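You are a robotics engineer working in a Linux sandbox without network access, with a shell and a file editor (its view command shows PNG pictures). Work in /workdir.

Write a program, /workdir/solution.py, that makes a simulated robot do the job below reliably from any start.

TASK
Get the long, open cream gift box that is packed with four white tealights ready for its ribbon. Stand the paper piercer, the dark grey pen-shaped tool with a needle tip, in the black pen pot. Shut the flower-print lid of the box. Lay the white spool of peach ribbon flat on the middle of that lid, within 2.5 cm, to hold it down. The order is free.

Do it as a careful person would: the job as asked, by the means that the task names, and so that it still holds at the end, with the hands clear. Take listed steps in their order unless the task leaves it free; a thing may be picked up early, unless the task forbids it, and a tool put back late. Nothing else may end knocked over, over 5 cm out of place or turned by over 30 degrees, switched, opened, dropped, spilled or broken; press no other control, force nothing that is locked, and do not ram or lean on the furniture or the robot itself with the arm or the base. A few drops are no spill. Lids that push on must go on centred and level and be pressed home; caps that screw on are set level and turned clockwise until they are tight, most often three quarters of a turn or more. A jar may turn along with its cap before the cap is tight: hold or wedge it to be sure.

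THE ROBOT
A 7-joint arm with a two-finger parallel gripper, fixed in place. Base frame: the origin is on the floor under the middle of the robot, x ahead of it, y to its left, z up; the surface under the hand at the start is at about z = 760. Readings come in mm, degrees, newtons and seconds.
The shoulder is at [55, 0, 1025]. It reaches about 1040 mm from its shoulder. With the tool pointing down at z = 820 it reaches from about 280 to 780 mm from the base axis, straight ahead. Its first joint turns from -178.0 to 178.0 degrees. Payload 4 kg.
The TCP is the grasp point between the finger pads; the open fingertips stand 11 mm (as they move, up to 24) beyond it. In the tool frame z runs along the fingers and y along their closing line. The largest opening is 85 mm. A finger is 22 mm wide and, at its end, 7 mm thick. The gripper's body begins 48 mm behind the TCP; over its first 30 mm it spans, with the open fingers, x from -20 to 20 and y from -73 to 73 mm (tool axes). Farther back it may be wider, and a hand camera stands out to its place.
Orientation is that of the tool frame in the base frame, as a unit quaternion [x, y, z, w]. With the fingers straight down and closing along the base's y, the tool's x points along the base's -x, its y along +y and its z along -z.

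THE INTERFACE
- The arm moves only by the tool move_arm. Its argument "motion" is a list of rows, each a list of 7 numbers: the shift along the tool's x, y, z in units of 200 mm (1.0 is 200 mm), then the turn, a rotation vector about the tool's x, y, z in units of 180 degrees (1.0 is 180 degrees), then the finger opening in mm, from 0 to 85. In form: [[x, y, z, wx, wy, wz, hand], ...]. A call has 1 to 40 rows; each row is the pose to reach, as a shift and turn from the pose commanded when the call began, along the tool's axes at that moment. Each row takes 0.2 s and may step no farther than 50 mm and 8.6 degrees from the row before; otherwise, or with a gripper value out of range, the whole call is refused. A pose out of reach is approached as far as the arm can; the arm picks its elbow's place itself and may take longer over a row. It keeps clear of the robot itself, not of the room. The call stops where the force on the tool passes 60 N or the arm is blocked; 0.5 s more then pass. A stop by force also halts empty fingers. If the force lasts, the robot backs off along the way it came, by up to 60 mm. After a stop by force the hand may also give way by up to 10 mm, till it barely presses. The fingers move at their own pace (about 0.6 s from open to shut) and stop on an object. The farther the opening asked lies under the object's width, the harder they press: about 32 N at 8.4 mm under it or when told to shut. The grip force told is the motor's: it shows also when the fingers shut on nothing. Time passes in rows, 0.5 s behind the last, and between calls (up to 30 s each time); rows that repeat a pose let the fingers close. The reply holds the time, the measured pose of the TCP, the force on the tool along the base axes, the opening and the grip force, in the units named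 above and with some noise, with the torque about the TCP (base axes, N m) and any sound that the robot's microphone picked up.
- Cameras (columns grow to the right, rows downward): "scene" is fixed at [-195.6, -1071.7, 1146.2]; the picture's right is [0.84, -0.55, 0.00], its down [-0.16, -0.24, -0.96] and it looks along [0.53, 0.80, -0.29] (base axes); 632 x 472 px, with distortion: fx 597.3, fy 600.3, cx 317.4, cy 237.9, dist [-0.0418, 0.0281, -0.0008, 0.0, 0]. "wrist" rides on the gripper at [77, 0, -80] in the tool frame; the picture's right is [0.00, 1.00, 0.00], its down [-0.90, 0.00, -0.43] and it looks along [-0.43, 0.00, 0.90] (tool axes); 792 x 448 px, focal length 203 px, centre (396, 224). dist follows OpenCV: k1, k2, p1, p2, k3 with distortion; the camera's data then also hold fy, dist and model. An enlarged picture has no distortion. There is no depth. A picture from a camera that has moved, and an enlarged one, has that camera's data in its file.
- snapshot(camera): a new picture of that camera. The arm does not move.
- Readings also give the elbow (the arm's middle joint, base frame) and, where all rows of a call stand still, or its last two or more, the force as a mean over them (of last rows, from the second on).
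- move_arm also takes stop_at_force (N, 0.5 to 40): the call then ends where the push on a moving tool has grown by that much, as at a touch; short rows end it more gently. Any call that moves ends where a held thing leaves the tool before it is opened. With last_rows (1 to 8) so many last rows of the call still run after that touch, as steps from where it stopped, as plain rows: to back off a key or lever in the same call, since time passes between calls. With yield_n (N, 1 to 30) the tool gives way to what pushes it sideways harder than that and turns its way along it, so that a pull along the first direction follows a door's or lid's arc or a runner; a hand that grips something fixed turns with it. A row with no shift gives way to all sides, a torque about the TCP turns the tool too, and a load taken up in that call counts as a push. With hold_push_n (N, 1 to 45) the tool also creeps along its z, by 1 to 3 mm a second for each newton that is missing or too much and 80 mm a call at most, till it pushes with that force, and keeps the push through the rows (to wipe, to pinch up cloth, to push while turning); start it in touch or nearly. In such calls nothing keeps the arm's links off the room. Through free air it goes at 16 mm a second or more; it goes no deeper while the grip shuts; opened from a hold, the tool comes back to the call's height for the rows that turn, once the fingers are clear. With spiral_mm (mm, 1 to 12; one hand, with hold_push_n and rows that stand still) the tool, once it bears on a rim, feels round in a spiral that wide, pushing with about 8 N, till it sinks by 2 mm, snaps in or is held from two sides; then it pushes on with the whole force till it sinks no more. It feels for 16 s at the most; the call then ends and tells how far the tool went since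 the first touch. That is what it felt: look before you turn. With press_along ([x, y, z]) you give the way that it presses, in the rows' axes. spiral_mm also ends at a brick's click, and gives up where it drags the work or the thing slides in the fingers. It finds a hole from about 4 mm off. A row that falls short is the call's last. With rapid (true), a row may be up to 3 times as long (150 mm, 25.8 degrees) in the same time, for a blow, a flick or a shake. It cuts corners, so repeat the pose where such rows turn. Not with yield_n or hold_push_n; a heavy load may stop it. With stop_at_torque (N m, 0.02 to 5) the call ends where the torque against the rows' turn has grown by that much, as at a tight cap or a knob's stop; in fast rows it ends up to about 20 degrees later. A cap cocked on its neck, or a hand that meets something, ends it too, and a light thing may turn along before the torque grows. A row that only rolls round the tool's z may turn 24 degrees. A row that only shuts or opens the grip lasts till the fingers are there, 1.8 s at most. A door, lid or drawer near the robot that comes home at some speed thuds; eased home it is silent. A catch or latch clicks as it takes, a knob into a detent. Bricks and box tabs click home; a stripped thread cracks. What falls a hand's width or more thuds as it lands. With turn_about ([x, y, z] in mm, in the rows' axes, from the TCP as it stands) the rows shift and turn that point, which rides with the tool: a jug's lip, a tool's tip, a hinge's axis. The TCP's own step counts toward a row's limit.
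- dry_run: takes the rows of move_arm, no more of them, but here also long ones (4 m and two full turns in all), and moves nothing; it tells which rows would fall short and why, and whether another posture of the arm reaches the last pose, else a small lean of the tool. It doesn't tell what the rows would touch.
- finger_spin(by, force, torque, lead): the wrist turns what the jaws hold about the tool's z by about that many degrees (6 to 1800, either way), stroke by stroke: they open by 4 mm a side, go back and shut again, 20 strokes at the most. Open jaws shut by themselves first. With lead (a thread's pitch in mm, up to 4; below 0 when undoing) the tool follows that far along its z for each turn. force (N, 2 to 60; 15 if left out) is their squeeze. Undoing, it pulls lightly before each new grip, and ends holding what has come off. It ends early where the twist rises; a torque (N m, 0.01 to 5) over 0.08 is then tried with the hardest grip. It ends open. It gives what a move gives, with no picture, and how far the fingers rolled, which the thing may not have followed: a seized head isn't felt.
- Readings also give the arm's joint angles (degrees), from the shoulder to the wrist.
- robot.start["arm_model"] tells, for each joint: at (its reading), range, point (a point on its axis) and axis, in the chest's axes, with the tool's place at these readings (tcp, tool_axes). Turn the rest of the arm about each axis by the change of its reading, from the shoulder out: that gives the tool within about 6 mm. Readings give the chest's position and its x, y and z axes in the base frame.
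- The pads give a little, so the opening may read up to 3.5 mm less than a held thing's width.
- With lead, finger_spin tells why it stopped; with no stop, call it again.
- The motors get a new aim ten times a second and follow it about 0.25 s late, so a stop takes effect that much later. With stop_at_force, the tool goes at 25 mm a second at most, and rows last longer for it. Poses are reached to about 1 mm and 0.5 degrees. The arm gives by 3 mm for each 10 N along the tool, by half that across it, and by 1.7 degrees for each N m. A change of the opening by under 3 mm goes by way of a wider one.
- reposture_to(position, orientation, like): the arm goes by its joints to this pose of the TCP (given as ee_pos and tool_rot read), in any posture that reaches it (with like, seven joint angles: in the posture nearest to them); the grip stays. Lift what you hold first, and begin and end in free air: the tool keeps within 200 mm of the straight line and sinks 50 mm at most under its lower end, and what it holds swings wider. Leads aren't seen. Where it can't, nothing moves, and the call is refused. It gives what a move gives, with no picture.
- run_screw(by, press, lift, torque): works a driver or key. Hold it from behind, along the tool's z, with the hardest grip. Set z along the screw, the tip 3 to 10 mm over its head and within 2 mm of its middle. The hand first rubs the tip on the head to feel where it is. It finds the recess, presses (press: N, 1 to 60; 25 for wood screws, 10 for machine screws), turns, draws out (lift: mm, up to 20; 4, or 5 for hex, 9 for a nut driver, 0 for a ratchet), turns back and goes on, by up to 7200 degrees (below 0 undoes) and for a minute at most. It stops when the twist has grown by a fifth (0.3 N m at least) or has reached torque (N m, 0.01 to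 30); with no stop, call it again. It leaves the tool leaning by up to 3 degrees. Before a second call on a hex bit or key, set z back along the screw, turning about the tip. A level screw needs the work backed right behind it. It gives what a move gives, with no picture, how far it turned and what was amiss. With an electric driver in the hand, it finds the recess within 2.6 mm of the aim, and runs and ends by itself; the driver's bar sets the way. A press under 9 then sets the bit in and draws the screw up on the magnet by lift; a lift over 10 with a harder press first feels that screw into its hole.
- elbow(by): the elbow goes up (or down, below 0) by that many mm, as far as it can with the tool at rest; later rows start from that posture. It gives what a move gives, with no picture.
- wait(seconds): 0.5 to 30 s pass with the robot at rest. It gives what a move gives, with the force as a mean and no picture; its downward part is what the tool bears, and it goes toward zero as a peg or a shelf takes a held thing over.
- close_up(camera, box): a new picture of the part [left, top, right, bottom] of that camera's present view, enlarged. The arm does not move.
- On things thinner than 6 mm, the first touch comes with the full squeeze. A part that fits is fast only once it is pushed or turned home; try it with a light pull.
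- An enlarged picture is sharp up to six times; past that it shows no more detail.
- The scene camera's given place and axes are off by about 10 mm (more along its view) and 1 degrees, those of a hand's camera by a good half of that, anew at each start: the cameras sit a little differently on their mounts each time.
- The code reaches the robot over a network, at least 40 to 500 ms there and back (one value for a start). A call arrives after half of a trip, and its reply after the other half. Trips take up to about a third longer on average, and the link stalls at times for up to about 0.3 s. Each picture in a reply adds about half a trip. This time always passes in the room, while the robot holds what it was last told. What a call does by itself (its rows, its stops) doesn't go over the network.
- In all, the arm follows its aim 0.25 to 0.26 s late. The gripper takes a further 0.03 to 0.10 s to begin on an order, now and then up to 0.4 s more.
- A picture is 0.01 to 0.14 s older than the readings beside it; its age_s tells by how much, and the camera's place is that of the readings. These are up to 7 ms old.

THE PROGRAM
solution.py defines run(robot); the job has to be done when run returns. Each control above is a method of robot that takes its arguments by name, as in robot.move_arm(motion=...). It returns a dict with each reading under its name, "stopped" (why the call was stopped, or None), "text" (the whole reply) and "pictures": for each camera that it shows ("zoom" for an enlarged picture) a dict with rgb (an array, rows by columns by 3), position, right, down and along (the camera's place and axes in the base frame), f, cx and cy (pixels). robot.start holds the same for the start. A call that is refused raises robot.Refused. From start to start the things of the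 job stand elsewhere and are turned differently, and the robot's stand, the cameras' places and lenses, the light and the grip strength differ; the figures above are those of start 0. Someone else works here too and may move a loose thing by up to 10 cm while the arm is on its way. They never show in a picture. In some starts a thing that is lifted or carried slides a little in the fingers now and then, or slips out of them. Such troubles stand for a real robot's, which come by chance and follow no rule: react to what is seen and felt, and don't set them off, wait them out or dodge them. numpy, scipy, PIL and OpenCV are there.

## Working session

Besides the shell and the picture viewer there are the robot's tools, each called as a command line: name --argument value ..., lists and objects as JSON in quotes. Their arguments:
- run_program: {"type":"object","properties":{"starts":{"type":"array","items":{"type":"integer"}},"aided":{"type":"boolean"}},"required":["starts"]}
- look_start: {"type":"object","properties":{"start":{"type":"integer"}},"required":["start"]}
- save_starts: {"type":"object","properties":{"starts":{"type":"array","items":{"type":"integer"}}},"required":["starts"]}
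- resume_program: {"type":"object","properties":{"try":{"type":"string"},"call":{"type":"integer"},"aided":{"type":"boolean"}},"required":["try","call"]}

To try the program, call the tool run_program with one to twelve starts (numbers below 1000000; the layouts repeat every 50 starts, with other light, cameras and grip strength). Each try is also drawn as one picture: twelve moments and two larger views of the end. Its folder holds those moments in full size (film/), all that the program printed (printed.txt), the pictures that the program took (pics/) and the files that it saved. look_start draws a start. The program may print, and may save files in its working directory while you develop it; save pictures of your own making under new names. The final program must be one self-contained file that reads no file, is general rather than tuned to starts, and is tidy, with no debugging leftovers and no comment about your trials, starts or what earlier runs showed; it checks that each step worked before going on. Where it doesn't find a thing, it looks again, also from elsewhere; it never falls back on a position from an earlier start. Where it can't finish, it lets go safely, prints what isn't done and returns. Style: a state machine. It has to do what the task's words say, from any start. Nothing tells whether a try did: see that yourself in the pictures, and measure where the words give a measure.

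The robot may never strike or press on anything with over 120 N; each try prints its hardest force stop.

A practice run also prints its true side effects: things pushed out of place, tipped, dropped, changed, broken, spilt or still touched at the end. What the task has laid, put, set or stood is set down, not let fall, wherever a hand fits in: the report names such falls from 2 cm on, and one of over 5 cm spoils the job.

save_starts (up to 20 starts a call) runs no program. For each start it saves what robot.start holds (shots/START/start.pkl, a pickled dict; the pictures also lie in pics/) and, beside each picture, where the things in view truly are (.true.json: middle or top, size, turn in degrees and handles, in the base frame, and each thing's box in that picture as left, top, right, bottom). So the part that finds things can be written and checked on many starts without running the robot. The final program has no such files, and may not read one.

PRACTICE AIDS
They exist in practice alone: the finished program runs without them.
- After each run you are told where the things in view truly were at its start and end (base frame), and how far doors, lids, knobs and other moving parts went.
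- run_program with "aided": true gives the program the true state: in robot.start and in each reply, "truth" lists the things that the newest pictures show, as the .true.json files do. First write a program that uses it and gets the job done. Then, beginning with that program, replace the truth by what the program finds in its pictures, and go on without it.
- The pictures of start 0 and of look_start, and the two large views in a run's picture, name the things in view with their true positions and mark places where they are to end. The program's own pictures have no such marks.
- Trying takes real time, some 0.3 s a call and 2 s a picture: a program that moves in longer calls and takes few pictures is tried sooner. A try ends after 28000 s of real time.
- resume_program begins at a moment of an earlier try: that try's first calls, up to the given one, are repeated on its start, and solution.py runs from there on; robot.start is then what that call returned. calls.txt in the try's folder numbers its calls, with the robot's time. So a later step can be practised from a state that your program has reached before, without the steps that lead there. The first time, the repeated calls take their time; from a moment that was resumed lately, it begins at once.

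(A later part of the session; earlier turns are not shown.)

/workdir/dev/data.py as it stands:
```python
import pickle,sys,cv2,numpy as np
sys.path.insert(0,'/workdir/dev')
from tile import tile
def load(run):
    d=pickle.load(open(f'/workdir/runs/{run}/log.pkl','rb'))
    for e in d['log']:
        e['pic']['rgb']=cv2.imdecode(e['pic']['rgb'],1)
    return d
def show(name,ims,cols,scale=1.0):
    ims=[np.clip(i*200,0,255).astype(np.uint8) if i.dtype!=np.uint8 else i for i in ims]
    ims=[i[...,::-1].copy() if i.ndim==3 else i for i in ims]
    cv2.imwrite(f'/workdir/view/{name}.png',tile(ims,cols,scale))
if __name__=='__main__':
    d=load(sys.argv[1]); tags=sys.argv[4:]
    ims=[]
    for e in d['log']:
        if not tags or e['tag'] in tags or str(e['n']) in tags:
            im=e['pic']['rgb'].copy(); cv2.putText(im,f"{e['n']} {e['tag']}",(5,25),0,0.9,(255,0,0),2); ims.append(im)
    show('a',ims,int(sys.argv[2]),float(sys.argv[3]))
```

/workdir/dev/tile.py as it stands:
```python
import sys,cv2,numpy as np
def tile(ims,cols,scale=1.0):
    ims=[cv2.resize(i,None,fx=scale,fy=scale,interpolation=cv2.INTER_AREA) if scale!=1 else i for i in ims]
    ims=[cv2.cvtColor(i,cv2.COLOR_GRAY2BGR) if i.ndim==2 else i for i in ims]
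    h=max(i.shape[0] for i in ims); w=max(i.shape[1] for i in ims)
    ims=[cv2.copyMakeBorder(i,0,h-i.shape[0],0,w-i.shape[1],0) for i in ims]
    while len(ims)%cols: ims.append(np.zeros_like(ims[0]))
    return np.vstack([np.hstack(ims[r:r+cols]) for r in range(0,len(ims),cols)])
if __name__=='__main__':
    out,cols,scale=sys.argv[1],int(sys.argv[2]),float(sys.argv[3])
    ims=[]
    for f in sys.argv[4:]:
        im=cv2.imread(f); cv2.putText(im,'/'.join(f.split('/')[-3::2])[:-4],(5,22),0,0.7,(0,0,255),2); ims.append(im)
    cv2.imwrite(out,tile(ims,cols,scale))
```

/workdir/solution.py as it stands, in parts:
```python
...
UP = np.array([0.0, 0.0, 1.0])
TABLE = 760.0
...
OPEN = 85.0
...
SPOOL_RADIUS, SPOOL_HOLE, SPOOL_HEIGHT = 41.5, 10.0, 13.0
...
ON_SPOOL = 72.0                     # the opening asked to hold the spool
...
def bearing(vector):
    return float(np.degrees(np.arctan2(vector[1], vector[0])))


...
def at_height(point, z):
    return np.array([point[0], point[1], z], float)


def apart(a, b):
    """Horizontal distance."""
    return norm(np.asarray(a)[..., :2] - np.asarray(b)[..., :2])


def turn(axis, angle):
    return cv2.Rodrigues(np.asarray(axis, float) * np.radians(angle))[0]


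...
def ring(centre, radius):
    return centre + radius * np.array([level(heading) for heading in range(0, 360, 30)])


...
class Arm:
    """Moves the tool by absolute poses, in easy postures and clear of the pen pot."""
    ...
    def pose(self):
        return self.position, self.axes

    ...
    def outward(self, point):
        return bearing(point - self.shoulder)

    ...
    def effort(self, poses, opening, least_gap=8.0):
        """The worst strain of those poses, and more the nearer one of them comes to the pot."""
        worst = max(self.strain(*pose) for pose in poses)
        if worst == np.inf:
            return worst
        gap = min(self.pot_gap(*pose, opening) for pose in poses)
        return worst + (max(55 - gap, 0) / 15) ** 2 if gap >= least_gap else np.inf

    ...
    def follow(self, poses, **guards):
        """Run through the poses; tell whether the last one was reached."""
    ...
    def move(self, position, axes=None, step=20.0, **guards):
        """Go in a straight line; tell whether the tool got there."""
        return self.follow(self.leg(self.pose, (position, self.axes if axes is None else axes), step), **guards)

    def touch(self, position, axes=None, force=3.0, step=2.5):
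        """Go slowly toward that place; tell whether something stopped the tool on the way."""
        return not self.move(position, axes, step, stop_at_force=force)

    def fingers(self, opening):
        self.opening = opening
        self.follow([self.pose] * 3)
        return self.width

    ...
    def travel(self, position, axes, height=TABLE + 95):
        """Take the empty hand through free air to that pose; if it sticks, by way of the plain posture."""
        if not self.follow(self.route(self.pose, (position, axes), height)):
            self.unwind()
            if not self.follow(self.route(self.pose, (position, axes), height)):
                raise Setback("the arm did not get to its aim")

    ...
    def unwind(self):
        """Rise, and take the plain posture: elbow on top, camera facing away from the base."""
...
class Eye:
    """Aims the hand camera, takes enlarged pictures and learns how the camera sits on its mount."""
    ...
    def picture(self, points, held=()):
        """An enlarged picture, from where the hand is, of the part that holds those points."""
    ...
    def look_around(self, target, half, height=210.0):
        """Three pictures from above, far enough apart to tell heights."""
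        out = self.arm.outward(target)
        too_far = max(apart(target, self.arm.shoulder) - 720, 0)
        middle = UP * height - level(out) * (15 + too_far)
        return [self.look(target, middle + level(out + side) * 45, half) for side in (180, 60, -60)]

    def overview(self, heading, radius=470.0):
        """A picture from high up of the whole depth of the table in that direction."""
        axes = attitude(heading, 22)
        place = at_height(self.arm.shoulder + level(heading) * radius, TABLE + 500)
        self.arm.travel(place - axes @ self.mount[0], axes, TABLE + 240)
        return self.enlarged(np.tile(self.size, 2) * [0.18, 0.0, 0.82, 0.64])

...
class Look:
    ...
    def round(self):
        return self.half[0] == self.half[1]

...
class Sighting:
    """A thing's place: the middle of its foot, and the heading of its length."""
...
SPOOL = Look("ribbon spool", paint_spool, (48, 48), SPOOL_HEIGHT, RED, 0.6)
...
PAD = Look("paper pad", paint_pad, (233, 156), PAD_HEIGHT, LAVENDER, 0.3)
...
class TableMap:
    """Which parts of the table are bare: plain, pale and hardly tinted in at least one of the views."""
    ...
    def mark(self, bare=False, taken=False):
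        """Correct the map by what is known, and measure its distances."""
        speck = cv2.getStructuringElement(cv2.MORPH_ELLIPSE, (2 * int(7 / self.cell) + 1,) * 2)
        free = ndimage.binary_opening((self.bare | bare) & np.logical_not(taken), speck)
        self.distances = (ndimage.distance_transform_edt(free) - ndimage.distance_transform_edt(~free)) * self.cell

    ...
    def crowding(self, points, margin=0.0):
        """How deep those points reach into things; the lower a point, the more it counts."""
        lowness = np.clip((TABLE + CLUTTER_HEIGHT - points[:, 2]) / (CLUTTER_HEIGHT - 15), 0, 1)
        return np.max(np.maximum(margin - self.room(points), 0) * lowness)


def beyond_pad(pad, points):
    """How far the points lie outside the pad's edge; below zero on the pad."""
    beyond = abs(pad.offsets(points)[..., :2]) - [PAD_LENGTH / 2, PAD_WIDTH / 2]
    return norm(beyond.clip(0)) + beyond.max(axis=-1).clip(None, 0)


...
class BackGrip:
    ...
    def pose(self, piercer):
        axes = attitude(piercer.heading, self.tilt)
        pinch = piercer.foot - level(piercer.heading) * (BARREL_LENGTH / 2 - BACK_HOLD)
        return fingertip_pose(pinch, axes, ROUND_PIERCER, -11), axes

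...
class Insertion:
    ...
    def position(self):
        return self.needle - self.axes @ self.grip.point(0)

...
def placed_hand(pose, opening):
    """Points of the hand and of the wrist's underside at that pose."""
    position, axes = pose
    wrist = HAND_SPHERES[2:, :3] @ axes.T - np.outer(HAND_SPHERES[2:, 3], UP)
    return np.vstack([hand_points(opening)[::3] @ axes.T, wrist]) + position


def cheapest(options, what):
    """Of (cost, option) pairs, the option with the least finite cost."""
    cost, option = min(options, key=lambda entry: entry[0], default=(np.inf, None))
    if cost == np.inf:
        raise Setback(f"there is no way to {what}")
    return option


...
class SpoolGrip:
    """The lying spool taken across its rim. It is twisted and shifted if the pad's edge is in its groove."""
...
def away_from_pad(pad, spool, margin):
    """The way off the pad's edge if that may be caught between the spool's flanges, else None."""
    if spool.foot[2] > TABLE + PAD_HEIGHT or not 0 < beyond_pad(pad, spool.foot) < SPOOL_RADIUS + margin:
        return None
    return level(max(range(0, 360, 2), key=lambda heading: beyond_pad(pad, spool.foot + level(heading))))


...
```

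```bash
cd /workdir && cut -c1-165 runs/022_start13/trace.txt | grep -v ' pic$' | sed -n '/-- find_spool/,$p' | grep -v 'search' | head -48; echo; grep -n 'passed\|blocked\|over' runs/022_start13/trace.txt | cut -c1-200 | head
```

```text
-- find_spool
185 move 5 t 426.0 [192.2, -431.1, 1071.1] F [-0.5, -0.4, 0.5] w 85.0 [-58, 12, 19, 90, -5, 69, 5] 
186 repo 0 t 427.6 [191.0, -431.2, 1070.0] F [0.2, -0.3, -0.5] w 85.0 [-71, 12, 3, 89, -1, 69, 1] 
187 move 5 t 429.3 [230.4, -394.6, 1170.4] F [0.2, -1.1, -0.1] w 85.0 [-66, 0, 1, 88, 0, 70, 1] 
      refine <paper pad/pad [332.8, -615.7, 760.0] h44.6 L0.74> 0.1s
189 move 13 t 433.6 [427.6, -399.5, 897.9] F [-0.1, -0.3, -0.2] w 85.0 [-66, 33, -15, 95, -11, 40, 58] 
191 move 7 t 436.0 [497.3, -381.6, 908.3] F [0.1, 0.7, 0.4] w 85.0 [-37, 38, 7, 79, -5, 55, 4] 
193 move 3 t 437.7 [445.9, -431.2, 908.5] F [0.8, -0.7, -0.3] w 85.0 [-44, 38, 9, 80, -7, 55, 6] 
      refine <ribbon spool/spool [514.3, -438.5, 760.4] h0.0 L0.83> 0.1s
-- take_spool
      away_from_pad [0.7, 0.7, 0.0] 0.0s
      plan_spool_grip SpoolGrip(heading=29.0, tilt=0, twist=-47, shift=34) 1.3s
195 move 15 t 443.3 [489.7, -451.8, 823.0] F [0.4, 0.1, 0.2] w 85.0 [-50, 55, -9, 62, 8, 64, 71] 
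      refine <ribbon spool/spool [514.2, -438.7, 760.0] h0.0 L0.75> 0.0s
197 move 10 t 446.3 [490.5, -452.0, 778.8] F [0.0, -0.4, 0.9] w 85.0 [-50, 58, -8, 64, 8, 59, 70] 
198 move 7 t 448.4 [514.2, -438.5, 777.3] F [0.5, -0.3, -0.4] w 85.0 [-48, 59, -8, 61, 8, 60, 68] 
199 move 6 t 450.6 [514.5, -438.7, 770.9] F [0.1, -0.4, 1.7] w 85.0 [-48, 60, -8, 61, 8, 60, 68] stopped in row 6: the force on the tool changed by as much a
200 move 1 t 451.5 [514.4, -438.6, 771.9] F [0.4, 0.4, 0.4] w 85.0 [-48, 59, -8, 62, 8, 59, 68] 
201 move 3 t 453.0 [515.2, -437.9, 773.4] F [1.4, 1.6, 3.3] w 82.2 [-48, 59, -8, 61, 8, 60, 68] 
202 move 20 t 457.4 [550.1, -407.5, 796.0] F [3.3, 7.7, 6.6] w 8.9 [-34, 56, 7, 64, 0, 57, 20] stopped in row 19: the force on the tool passed its limit at
!! SETBACK the spool does not come off the pad's edge
-- recover
203 move 3 t 464.0 [547.2, -392.8, 811.3] F [-0.2, -0.2, 0.0] w 9.7 [-38, 55, 5, 62, -6, 63, 23] 
204 move 8 t 466.8 [546.6, -392.2, 861.4] F [0.5, 0.7, -0.8] w 9.7 [-38, 52, 5, 59, -6, 69, 23] 
205 move 11 t 471.5 [412.1, -282.1, 1069.7] F [0.4, 0.6, -0.9] w 9.7 [-31, 12, 10, 89, -2, 69, 2] 
206 repo 0 t 474.6 [410.2, -282.9, 1069.8] F [-0.5, -0.3, 0.0] w 9.7 [-39, 12, 0, 89, 0, 69, 0] 
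-- find_spool
207 move 1 t 476.0 [410.1, -282.9, 1069.8] F [-0.2, -0.1, -0.1] w 9.7 [-39, 12, 1, 89, 0, 69, 0] 
208 repo 0 t 477.4 [410.2, -282.9, 1069.8] F [0.4, 0.3, -0.3] w 9.7 [-39, 12, 1, 89, 0, 69, 0] 
209 move 9 t 480.4 [229.9, -395.6, 1170.2] F [-0.9, -0.1, -0.8] w 9.7 [-53, 0, 14, 88, 0, 70, 1] 
      refine <paper pad/pad [312.0, -628.1, 760.0] h45.8 L0.83> 0.1s
211 move 14 t 485.2 [460.8, -373.6, 897.9] F [0.3, 0.8, 0.2] w 9.7 [-55, 33, -5, 95, -19, 42, 65] 
213 move 7 t 488.2 [530.4, -349.2, 907.4] F [0.3, -0.1, 0.3] w 9.7 [-28, 39, 16, 79, -13, 56, 10] 
215 move 3 t 490.3 [483.5, -404.3, 908.2] F [0.3, -0.2, 0.5] w 9.7 [-34, 39, 18, 79, -14, 56, 11] 
      refine <ribbon spool/spool [510.8, -440.2, 760.9] h0.0 L0.45> 0.1s
217 move 8 t 493.6 [453.1, -333.7, 1095.2] F [-1.0, -0.3, 0.1] w 9.7 [-26, 14, 19, 86, -7, 62, 6] 
219 move 8 t 496.4 [424.9, -400.8, 897.2] F [0.6, 0.0, 0.1] w 9.7 [-54, 32, 3, 96, -27, 42, 71] 
221 move 7 t 499.4 [494.2, -381.4, 908.3] F [0.4, -0.5, 0.4] w 9.7 [-28, 38, 24, 81, -19, 57, 14] 
223 move 3 t 501.5 [444.6, -432.0, 908.7] F [0.2, -0.2, 0.5] w 9.7 [-34, 39, 25, 80, -20, 57, 15] 
      refine <ribbon spool/spool [511.0, -440.1, 760.1] h0.0 L0.48> 0.1s
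225 move 9 t 505.0 [359.2, -335.9, 1069.8] F [-0.5, -1.4, 0.6] w 9.7 [-24, 13, 31, 90, -8, 69, 8] 
226 repo 0 t 507.9 [358.8, -336.4, 1069.9] F [-0.9, -0.2, 0.0] w 9.7 [-49, 12, -1, 89, 0, 69, 0] 
227 move 18 t 512.5 [-109.2, -394.3, 1170.1] F [-0.8, 1.1, -1.5] w 9.7 [-81, -1, 32, 89, 0, 70, 1] 
229 move 10 t 515.6 [149.1, -420.3, 1170.1] F [-1.2, -0.7, 0.5] w 9.7 [-62, 0, 17, 88, 0, 70, 1] 
231 move 10 t 518.7 [375.3, -294.4, 1170.4] F [0.6, 0.4, -0.1] w 9.7 [-43, 0, 0, 88, 0, 70, 1] 
233 move 10 t 521.7 [486.9, -60.6, 1169.9] F [0.0, -1.4, 0.5] w 9.7 [-24, 1, -15, 87, 0, 70, 1] 
235 move 10 t 524.8 [444.7, 195.1, 1169.9] F [-0.4, -0.1, -0.6] w 9.7 [-4, 1, -31, 87, 0, 70, 0] 
237 move 25 t 531.6 [424.2, -401.1, 898.2] F [0.0, 1.1, -0.4] w 9.7 [-64, 32, -11, 96, -15, 40, 62] 

136:-- recover
186:-- recover
216:-- recover
319:202 move 20 t 457.4 [550.1, -407.5, 796.0] F [3.3, 7.7, 6.6] w 8.9 [-34, 56, 7, 64, 0, 57, 20] stopped in row 19: the force on the tool passed its limit at
321:-- recover
374:-- recover
449:-- recover
514:-- recover
571:-- recover
628:-- recover
```

View /workdir/runs/022_start13/film.png

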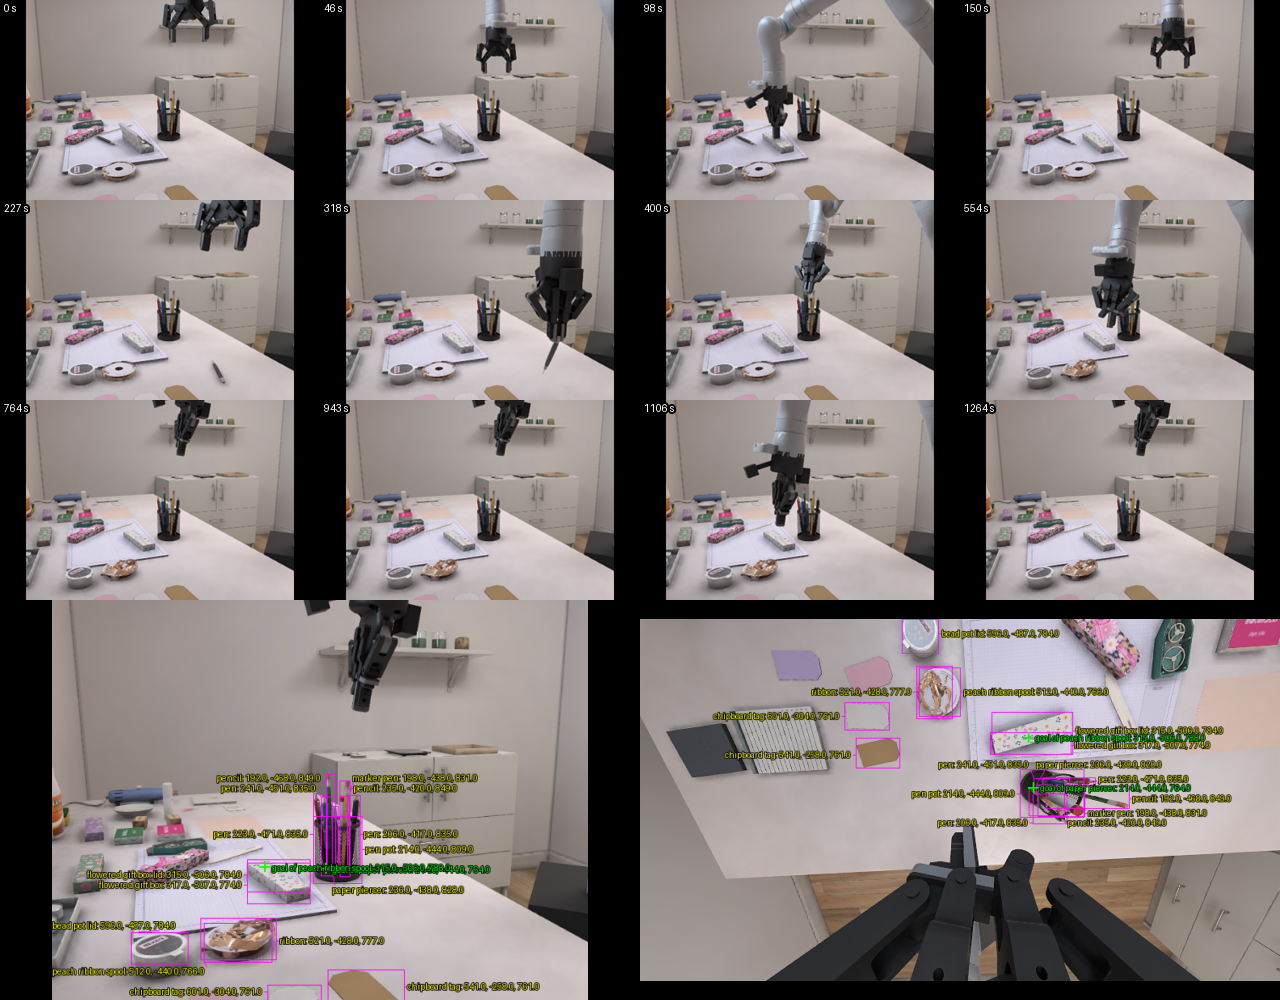

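```bash
cd /workdir && grep -v "^\s*#" dev/exp6.py | cut -c1-230 | head -60; for r in 017_start13 017_start5 017_start7 017_start9; do echo == $r; cut -c1-160 runs/$r/printed.txt | head -12; done
```

```text
def job(robot):
    arm=Arm(robot); eye=Eye(robot,arm); T=robot.truth
    def tag(t): robot.tag=t; robot.say('--',t)
    C=lambda n: np.array(T[n]['centre'])
    def peek(P,half=70): return eye.picture(P+half*np.array([level(a) for a in range(0,360,30)]))
    arm.unwind(); tag('survey')
    lid=T['flowered gift box lid']; h0=arm.outward(np.array(lid['pivot']))
    for d in (-30,0): eye.overview(h0+d)
    arm.pot=pot=at_height(T['pen pot'].get('centre',T['pen pot'].get('top')),TABLE)
    lid=T['flowered gift box lid']; back=np.cross(lid['axis'],UP); back/=norm(back); piv=np.array(lid['pivot']); mid=piv-back*20
    R=attitude(bearing(back),0)
    def at(ang,off):
        a=np.radians(ang); return fingertip_pose(piv+(-back*np.cos(a)+UP*np.sin(a))*30+(back*np.sin(a)+UP*np.cos(a))*off,R,0,-11)
    arm.opening=0; arm.travel(at(110,14)+UP*40,R); arm.touch(at(110,14),step=5)
    arm.follow([(at(a,1),R) for a in np.arange(110,4,-5)],stop_at_force=5); arm.touch(arm.position-UP*8,step=1.5); arm.move(arm.position+UP*50)
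    arm.opening=OPEN; tag('spool'); eye.look(C('peach ribbon spool')+UP*6,UP*210-level(arm.outward(C('peach ribbon spool')))*60,125)
    c=C('peach ribbon spool'); pc0=C('paper piercer'); W=turn(UP,bearing(back)-11); q=(c-pc0)@W-[-12,-32,0]
    out=level(bearing(back)-11+(0 if abs(q[0])-139>abs(q[1])-216 else 90))
    def force(label):
        r=robot.wait(seconds=1.5); arm.reading=r; print(label,r['force'],r['width'],end=' | ')
    foot=at_height(c,761); opts=[]
    def pose(hd,t,centre):
        R=attitude(hd,t); e=min(t*.5,7); return fingertip_pose(centre,R,85,-e)+UP*np.sin(np.radians(t))*(11-e),R
    for d0,s,flip,t in product((-10,0,10),(1,-1),(0,180),range(0,46,5)):
        hd=bearing(out)+flip+d0; he=bearing(out)+flip+s*62; f=level(hd); sd=np.cross(UP,f)
        gap=min(apart(foot+f*a+sd*b,C('bead pot'))-36 for a in(-40,-15,10) for b in(-50,50))
        gap2=min(apart(foot+out*14*k+level(hd+(he-hd)*k+90)*b,C('bead pot'))-36 for k in(.3,.6,1) for b in(-52,52))
        opts.append((arm.strain(*pose(hd,t,foot))+arm.strain(*pose(he,t,foot+out*14))+arm.strain(*pose(he,t,foot+out*14+UP*30))+(t/25)**2+max(15-gap,0)+max(15-gap2,0),hd,he,t))
    cost,hd,he,t=min(opts); p,R=pose(hd,t,foot); f=level(hd); print('grip',round(cost,1),round(hd-bearing(out)),round(he-bearing(out)),t,end=' ')
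    arm.travel(p-f*26+UP*8-R[:,2]*45,R); tag('spoolhover'); peek(c); arm.move(p-f*26+UP*8-R[:,2]*12,R)
    if arm.touch(p-f*26+UP*8,R): print('descent touched',round(arm.position[2]-p[2],1),end=' ')
    arm.move(p+UP*8,R,4,stop_at_force=8)
    print('down',arm.touch(p-UP*3,R,3,1.5),round(arm.position[2]-p[2],1),end=' '); arm.move(at_height(p,arm.position[2]+1)); force('open')
    arm.fingers(72); dz=UP*(arm.position[2]-p[2]); tag('gripped'); peek(c,120)
    poses=[pose(hd+(he-hd)*k,t,foot+dz+out*14*max(0,k*2-1)) for k in np.linspace(0,1,17)[1:]]
    print(arm.follow(poses,stop_at_force=20),end=' '); force('twisted'); tag('twisted'); peek(c,120); print(T['peach ribbon spool']['tilt'],end=' ')
    print()
    side=np.cross(UP,out); far=abs(q[0])-139>abs(q[1])-216
    def state(label):
        r=robot.wait(seconds=1); arm.reading=r; tag('draw'); eye.picture(np.array([pc0,arm.position,c,arm.position+UP*40,pc0+[50,50,0],pc0-[50,50,0]])); robot.snapshot(camera='scene')
        print(label,r['force'],(C('paper piercer')-pc0).astype(int).tolist(),end=' | ')
    state('start'); p0=arm.position
    if far:
        arm.move(p0+out*10+UP*5,pose(he,t,foot)[1],step=5); state('o10'); arm.move(p0+out*20+UP*35,pose(hd,t,foot)[1],step=5); state('up')
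        p0=arm.position
        for k in (40,80,120,150,180,210,240): arm.move(p0-side*k,step=10); state(k)
    else:
        for k in (10,20,40,70,100,130,160,190,220,250): arm.move(p0+out*k+UP*(3+k*.1),step=10); state(k)
== 017_start13
grip 17.5 190 242 0 down True -0.6 open [-0.1, 0.9, 0.9] 85.0 | True twisted [-1.2, -1.0, 1.8] 82.6 | 0 
start [-0.1, -0.4, 2.3] [7, -6, -3] | 10 [-0.1, -1.0, -1.5] [8, 0, -3] | 20 [-0.5, -0.7, 0.3] [10, 4, -3] | 40 [-0.1, -0.3, 0.2] [10, 4, -3] | 70 [0.1, -0.3, -0
== 017_start5
grip 4.5 0 -62 35 down True -0.9 open [-0.7, 0.3, -0.3] 85.1 | True twisted [0.1, -0.2, 0.0] 82.2 | 0 
start [-0.1, 0.5, 0.6] [11, 13, -2] | o10 [0.7, 0.2, -1.2] [11, 13, -2] | up [-1.0, 0.1, -0.9] [11, 13, -2] | 40 [1.1, 0.3, -0.8] [11, 13, -2] | 80 [-0.8, 1.6, 
== 017_start7
== 017_start9cut: runs/017_start7/printed.txt: No such file or directory
cut: runs/017_start9/printed.txt: No such file or directory
```

```bash
cd /workdir && cut -c1-150 runs/022_start9/trace.txt | grep -v ' pic$' | sed -n '/-- find_spool/,$p' | grep -v 'search' | head -62 | sed 's/\[[-0-9]*, [-0-9]*, [-0-9]*, [-0-9]*, [-0-9]*, [-0-9]*, [-0-9]*\]//' | sed -n '5,62p'; grep -n "^202 " runs/022_start13/calls.txt
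```

```text
      refine <paper pad/pad [720.7, -296.5, 760.0] h90.2 L0.72> 0.0s
109 move 14 t 249.9 [687.9, -164.2, 872.1] F [0.3, 0.5, 0.3] w 85.2  
111 move 4 t 251.7 [747.5, -142.6, 875.7] F [-0.3, 0.2, 0.2] w 85.2  
113 move 13 t 255.3 [736.2, -165.1, 876.0] F [-0.4, -0.7, 0.0] w 85.2  
      refine <ribbon spool/spool [893.2, -185.8, 760.5] h0.0 L0.76> 0.1s
-- take_spool
      away_from_pad [1.0, 0.0, 0.0] 0.0s
      plan_spool_grip SpoolGrip(heading=0.0, tilt=40, twist=-52, shift=10) 0.6s
115 move 12 t 259.4 [863.0, -188.2, 827.2] F [0.1, -0.2, 0.7] w 85.2  
      refine <ribbon spool/spool [893.0, -185.4, 760.0] h0.0 L0.78> 0.0s
117 move 10 t 262.5 [863.2, -185.6, 781.9] F [0.2, -0.5, -0.5] w 85.2  
118 move 8 t 264.7 [892.8, -184.6, 781.4] F [0.8, 0.2, 0.4] w 85.2  
119 move 6 t 266.6 [892.0, -186.3, 775.3] F [0.2, 0.5, 1.8] w 85.2  
120 move 1 t 267.5 [891.3, -186.2, 775.3] F [1.5, 0.7, 1.9] w 85.2  
121 move 3 t 269.0 [890.7, -186.0, 776.5] F [-2.5, 0.5, 4.0] w 82.2  
122 move 20 t 273.6 [901.3, -185.3, 776.5] F [-1.5, -0.2, 2.1] w 82.2  
123 move 12 t 276.8 [915.0, -140.8, 814.5] F [-0.1, 0.3, -2.1] w 82.2  
124 wait 0 t 279.0 [914.3, -141.3, 813.4] F [-0.3, 0.3, -0.9] w 82.2  
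      weight 0.900 0.0s
125 move 18 t 283.3 [957.4, 27.1, 823.8] F [-0.2, 0.0, -0.7] w 82.2  
-- lay_spool
      plan_laying [SpoolGrip(heading=50.0, tilt=40, twist=-52, shift=10) [[563.3, -304.0, 845.2] ..]] 0.0s
126 move 27 t 289.5 [564.0, -304.4, 844.6] F [-0.6, 1.9, -0.1] w 82.2  
      refine <gift box/shut_box [634.6, -210.9, 765.0] h101.8 L0.33> 0.1s
!! SETBACK the shut box is no longer where it was
-- recover
128 move 19 t 294.7 [901.3, -186.2, 821.6] F [0.9, -0.2, -0.5] w 82.2  
129 move 13 t 297.9 [902.0, -184.6, 782.2] F [0.8, -0.2, 1.5] w 82.2  stopped in row 13: the force on the tool changed by
130 move 3 t 299.2 [901.9, -184.6, 782.1] F [0.3, 0.6, 0.4] w 85.2  
131 move 8 t 301.5 [901.9, -185.1, 833.4] F [0.0, -0.3, 1.0] w 85.2  
132 move 19 t 306.1 [500.7, -97.4, 1070.9] F [-0.5, -0.3, 0.2] w 85.2  
133 repo 0 t 309.7 [499.8, -96.3, 1069.7] F [0.3, 0.4, 0.3] w 85.2  
-- shut_lid
134 move 9 t 312.1 [538.6, -212.2, 881.9] F [0.2, -0.6, -0.3] w 85.2  
136 move 7 t 314.5 [592.4, -161.8, 896.0] F [0.2, 0.2, 0.7] w 85.2  
138 move 3 t 316.1 [566.9, -226.7, 897.8] F [0.0, 0.4, 0.3] w 85.2  
      refine <gift box/open_box [585.2, -177.3, 756.6] h10.3 L0.19> 0.2s
      refine <gift box/shut_box [687.0, -174.4, 763.5] h101.4 L0.66> 0.2s
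-- find_spool
140 move 8 t 320.5 [470.4, -182.4, 1071.5] F [0.3, -0.2, -0.4] w 85.2  
141 repo 0 t 322.0 [470.8, -183.6, 1069.8] F [0.3, 0.3, 0.1] w 85.2  
142 move 4 t 323.6 [444.1, -177.4, 1151.6] F [0.6, 0.1, -0.2] w 85.2  
      refine <paper pad/pad [766.2, -259.3, 760.0] h90.6 L0.71> 0.1s
144 move 15 t 328.0 [698.4, -155.3, 871.7] F [-0.1, 0.0, -0.2] w 85.2  
146 move 5 t 330.1 [748.7, -142.6, 876.0] F [0.9, -0.5, -0.2] w 85.2  
148 move 13 t 333.8 [735.5, -163.6, 876.3] F [-0.1, 0.1, 0.3] w 85.2  
      refine <ribbon spool/spool [908.7, -186.0, 759.7] h0.0 L0.44> 0.1s
150 move 8 t 336.5 [770.9, -161.3, 1077.9] F [-0.2, -0.5, -0.9] w 85.2  
152 move 12 t 339.9 [697.7, -153.7, 869.8] F [-1.1, 0.4, 0.4] w 85.2  
154 move 5 t 341.9 [747.6, -142.2, 876.7] F [-0.5, -0.7, -0.7] w 85.2  
156 move 13 t 345.5 [736.5, -164.8, 876.2] F [0.4, 0.4, -0.7] w 85.2  
      refine <ribbon spool/spool [909.0, -186.3, 759.2] h0.0 L0.45> 0.1s
158 move 13 t 349.2 [497.7, -103.9, 1070.7] F [0.3, 0.5, -0.1] w 85.2  
159 repo 0 t 352.4 [497.7, -106.1, 1070.5] F [-0.7, 0.1, -0.4] w 85.2  
160 move 12 t 355.4 [438.8, 189.8, 1153.6] F [0.3, -0.4, 0.0] w 85.2  
162 move 10 t 358.5 [475.7, -58.1, 1151.2] F [-0.5, -0.1, 0.7] w 85.2  
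164 move 10 t 361.6 [370.3, -288.3, 1154.2] F [-0.3, -0.5, 0.0] w 85.2  
166 move 10 t 364.7 [145.6, -415.5, 1154.7] F [0.7, 0.4, -0.7] w 85.2  
202:202 457.4 s move_arm
```

```bash
cd /workdir && python - <<'E'
import sys; sys.path.insert(0,'/workdir/dev')
from data import *
ims=[]
for run,ns in (('022_start9',(108,114,116,127,143,149)),('022_start13',(188,194,196,210,216))):
    d=load(run)
    for e in d['log']:
        if e['n'] in ns:
            im=e['pic']['rgb'].copy(); cv2.putText(im,f"{run[4:]} {e['n']} {e['tag']}",(5,25),0,0.9,(255,0,0),2); ims.append(im)
show('a',ims,3,0.56)
E
```

```text
(no output)
```

View /workdir/view/a.png

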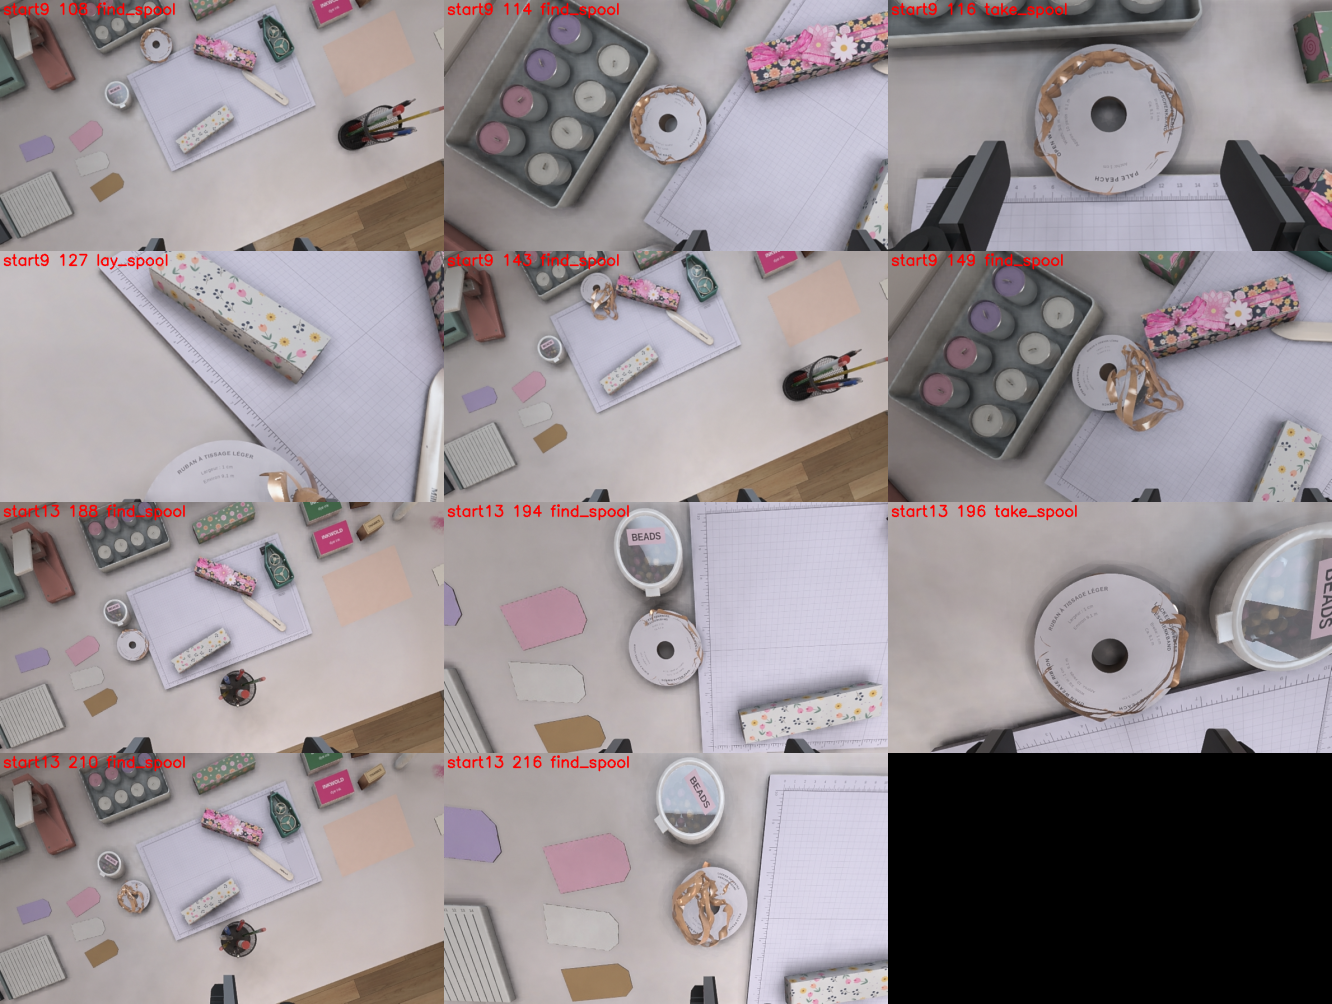

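```bash
cd /workdir && ls dev; for r in 013 014 015 016; do echo "=== $r"; python - <<E
s=open('/workdir/runs/${r}_start9/solution.py').read()
i=s.rfind('arm.fingers(72)') if 'arm.fingers(72)' in s else s.rfind('def job')
j=s.find('\n\n',i)
t=s[i:j if j>0 else None]
print('\n'.join(l[:210] for l in t.split('\n')[-9:] if l.strip())[:1300])
E
for s in 9 13; do echo "-- $s"; cut -c1-420 runs/${r}_start$s/printed.txt | head -3; done; done
```

```text
aided1.py
base.py
build.sh
data.py
ed.py
exp1.py
exp2.py
exp3.py
exp4.py
exp5.py
exp6.py
mont.py
off.py
spy.py
tile.py
tr.sh
=== 013
arm.fingers(72); force('shut'); arm.move(arm.position+out*16,step=2); force('drawn'); tag('drawn'); peek(c,120); print('pad',C('grid pad')-pad0)
    arm.move(arm.position+UP*14,step=3); force('lifted'); tag('lifted'); peek(c,120); print('pad',C('grid pad')-pad0,T['peach ribbon spool']['tilt'])
    arm.move(arm.position+UP*30)
    goal=at_height(p+mid-c,p[2]+785-foot[2]+2)
    ok=arm.follow(arm.route(goal+UP*22,R,0,25)); tag('spoolover'); peek(mid,110)
    print('touch',arm.touch(goal-UP*8,R),arm.position[2]-goal[2]); arm.fingers(OPEN); arm.move(arm.position-f*25+UP*25,step=4); arm.move(arm.position+UP*60)
    tag('laid'); eye.look_around(mid+UP*13,115); print('spool off',np.round(C('peach ribbon spool')-mid,1),T['peach ribbon spool']['tilt'])
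-- 9
grip -10 25
descent touched 4.263283612863233
open [0.1, 0.4, -0.2] 85.4 | shut [1.2, -1.4, 2.5] 82.6 | drawn [-4.0, -0.2, 1.2] 82.6 | pad [0. 0. 0.]
-- 13
Traceback (most recent call last):
=== 014
arm.fingers(72); arm.move(arm.position+UP*14,step=3); force('lifted'); tag('lifted'); peek(c,120); print(T['peach ribbon spool']['tilt'])
    if arm.reading['force'][2]<-1.8: return
    arm.move(arm.position+UP*30)
    goal=at_height(p+mid-c,p[2]+785-foot[2]+2)
    ok=arm.follow(arm.route(goal+UP*25,R,0,25)); tag('spoolover'); peek(mid,110)
    print('touch',arm.touch(goal-UP*8,R),round(arm.position[2]-goal[2],1),end=' '); arm.fingers(OPEN); arm.move(arm.position-f*25+UP*25,step=4); arm.move(arm.position+UP*60)
    tag('laid'); eye.look_around(mid+UP*13,115); print('spool off',np.round(C('peach ribbon spool')-mid,1),T['peach ribbon spool']['tilt'])
-- 9
pry 2.9 -90 0 20
side [ 0.94 -0.    0.34] touch True 0.8 press [-1.4, 0.7, 4.7] 0.0 | [-1.2, -0.3, 5.9] 7.6 [-2.3, 0.4, 7.1] 16.2 [-5.0, -0.1, 7.2] 23.8 [-2.6, 1.6, 7.3] 32.4 
spool moved -1.0 766.0 piercer moved [0. 0. 0.]
-- 13
pry 0.2 -90 0 4
side [0.71 0.71 0.07] touch True -1.1 press [-0.5, 1.2, 5.6] 0.3 | [-1.3, -1.2, 6.4] 7.8 [-1.5, -3.2, 7.6] 16.1 [-1.0, -0.8, 12.0] 24.1 [-3.4, -1.7, 6.8] 32.2 
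spool moved 94.8 767.0 piercer moved [0. 0. 0.]
=== 015
    arm.move(arm.position+out*18,step=4); force('drawn'); tag('drawn'); peek(c,120)
    arm.move(at_height(arm.position,p0[2]+28),R,step=4); force('lifted'); tag('lifted'); peek(c,120); print(T['peach ribbon spool']['tilt']); peek(mid+back*50,200); print('piercer moved',C('paper piercer')-pc0)
    if arm.reading['force'][2]<-1.8: return
    arm.move(arm.position+UP*20)
    goal=at_height(p+mid-c,p[2]+785-foot[2]+2)
    ok=arm.follow(arm.route(goal+UP*25,R,0,25)); tag('spoolover'); peek(mid,110)
    print('touch',arm.touch(goal-UP*8,R),round(arm.position[2]-goal[2],1),end=' '); arm.fingers(OPEN); arm.move(arm.position-f*25+UP*25,step=4); arm.move(arm.position+UP*60)
    tag('laid'); eye.look_around(mid+UP*13,115); print('spool off',np.round(C('peach ribbon spool')-mid,1),T['peach ribbon spool']['tilt'])
-- 9
grip -10 25 descent touched 4.1 open [0.0, 0.1, 0.8] 85.4 | strain inf tipped [-0.1, 0.8, -2.7] 82.8 | 15 drawn [1.0, -0.4, -0.5] 82.8 | lifted [-0.3, -0.4, -4.0] 82.8 | 4
piercer moved [ 5.  0. 13.]
-- 13
grip -30 0 descent touched 3.0 open [-0.6, -0.5, 0.4] 85.3 | strain 0.5 tipped [-1.1, 0.9, 0.3] 82.4 | 14 drawn [-1.3, -1.1, -1.4] 82.4 | lifted [0.0, -0.8, -3.7] 82.4 | 3
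piercer moved [18.  8.  3.]
=== 016
    print(arm.follow(poses,stop_at_force=20),end=' '); force('twisted'); tag('twisted'); peek(c,120); print(T['peach ribbon spool']['tilt'],end=' ')
    arm.move(arm.position+UP*25,step=4); force('lifted'); tag('lifted'); peek(c,120); print(T['peach ribbon spool']['tilt']); peek(mid+back*50,200); print('piercer moved',C('paper piercer')-pc0)
    if arm.reading['force'][2]<-1.8: return
    arm.move(arm.position+UP*20)
    goal,R=pose(hd,t,at_height(mid,785)+dz+UP)
    ok=arm.follow(arm.route(goal+UP*25,R,0,25)); tag('spoolover'); peek(mid,110)
    print('touch',arm.touch(goal-UP*8,R),round(arm.position[2]-goal[2],1),end=' '); arm.fingers(OPEN); arm.move(arm.position-f*25+UP*25,step=4); arm.move(arm.position+UP*60)
    tag('laid'); eye.look_around(mid+UP*13,115); print('spool off',np.round(C('peach ribbon spool')-mid,1),T['peach ribbon spool']['tilt'])
-- 9
grip inf -10 -62 0 descent touched 45.3 down True 41.2 open [0.0, 0.8, 0.2] 85.4 | Traceback (most recent call last):
  File "<frozen runpy>", line 203, in _run_module_as_main
  File "<frozen runpy>", line 88, in _run_code
-- 13
grip 17.5 190 242 0 down True -0.7 open [-1.0, 0.3, 0.3] 85.0 | True twisted [-0.4, 0.1, 2.5] 83.0 | 0 lifted [-0.3, -1.2, -3.7] 83.0 | 0
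piercer moved [9. 1. 5.]
```

```bash
cd /workdir && cat > dev/exp7.py <<'E'

def job(robot):
    arm=Arm(robot); eye=Eye(robot,arm); T={}
    def upd(r):
        for t in r.get('truth',[]): T[t['name']]=t
    upd(robot.start)
    cu=robot.close_up
    def close_up(**k):
        r=cu(**k); upd(r); return r
    robot.close_up=close_up
    C=lambda n: np.array(T[n]['centre'])
    arm.pot=at_height(T['pen pot'].get('centre',T['pen pot'].get('top')),TABLE)
    arm.unwind(); c=C('peach ribbon spool'); eye.overview(arm.outward(c)-10)
    pad=Sighting(PAD,at_height(C('grid pad'),TABLE),T['grid pad']['yaw']); pad0=C('grid pad')
    spool=Sighting(SPOOL,at_height(c,760.5),0); views=eye.look_around(spool.foot+UP*13,135)
    near=TableMap(views,spool.foot,140,2.0,0.16); near.mark(bare=apart(near.points,spool.foot)<SPOOL_RADIUS+9)
    away=away_from_pad(pad,spool,2); piv0=np.array(T['flowered gift box lid']['pivot']); W=turn(UP,bearing(away))
    print('edge',round(beyond_pad(pad,spool.foot),1),'away',round(bearing(away)),end=' ')
    def state(label,pic=True):
        r=robot.wait(seconds=1); arm.reading=r; upd(robot.snapshot(camera='scene'))
        if pic: eye.picture(ring(C('peach ribbon spool'),110))
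        d=(np.array(T['flowered gift box lid']['pivot'])-piv0)@W
        print(label,'F',np.round(r['force']@W).astype(int).tolist(),'box',d[:2].round().astype(int).tolist(),end=' | ')
    exec(open_variant,globals(),locals())
    experiment(**locals())
E
cat > dev/mkexp.py <<'E'
import sys,glob
src=''.join(open(f).read() for f in sorted(glob.glob('/workdir/src/[1-6]*.py')))
exp=open('/workdir/dev/exp7.py').read().replace("    exec(open_variant,globals(),locals())\n","")
tail='''

class Wrap:
    def __init__(s,r): s._r=r
    def __getattr__(s,n): return getattr(s._r,n)
def run(robot): job(Wrap(robot)); print()
'''
open('/workdir/solution.py','w').write(src+exp+open(sys.argv[1]).read()+tail)
E
cat > dev/v1.py <<'E'

def experiment(arm,eye,near,spool,away,pad,state,**_):
    foot=spool.foot; opts=[]
    for side,skew,tilt in product((0,180),(-15,0,15),range(0,56,5)):
        g=SpoolGrip(bearing(away)+side+skew,tilt)
        poses=[g.entry(foot),g.pose(foot),g.pose(foot+away*10,20),g.pose(foot+away*10,-20)]
        opts.append((arm.effort(poses,OPEN)+(tilt/25)**2+max(near.crowding(placed_hand(p,OPEN),-3) for p in poses)/2+abs(skew)/15,g))
    g=cheapest(opts,'x'); print(round(g.heading-bearing(away)),g.tilt,end=' ')
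    entry,axes=g.entry(foot); position=g.pose(foot)[0]
    arm.travel(entry+UP*45,axes,TABLE+110); arm.touch(entry,step=5)
    arm.touch(at_height(position,entry[2]),force=8,step=4); arm.touch(position-UP*2,step=1.5); arm.move(at_height(position,arm.position[2]+1))
    arm.fingers(ON_SPOOL); foot=foot+arm.position-position; state('grip')
    room=next(d for d in range(10,41,2) if d==40 or near.crowding(ring(foot+away*(d+2),SPOOL_RADIUS),-6)>0); print('room',room,end=' ')
    wig=[0,7,14,20,14,7,0,-7,-14,-20,-14,-7]
    n=int(room/4+.5)*12; done=0
    for part in (n//24*12,n-n//24*12):
        poses=[g.pose(foot+away*room*(done+k+1)/n,wig[(done+k+1)%12]) for k in range(part)]; done+=part
        if not arm.follow(poses,stop_at_force=15): print('STOP',arm.reading['stopped'])
        state(f'w{room*done/n:.0f}')
    foot=foot+away*room
    for z in (8,20,35,50):
        arm.move(*g.pose(foot+UP*z),step=5); state(f'up{z}',z>10)
        if arm.reading['force'][2]<-2.4: return
    for k in (50,120,220):
        arm.move(*g.pose(foot+UP*(50+k*.05)-away*k),step=15); state(f'in{k}')
E
python dev/mkexp.py dev/v1.py; python -c "import ast;ast.parse(open('solution.py').read())"
```

```text
(no output)
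```

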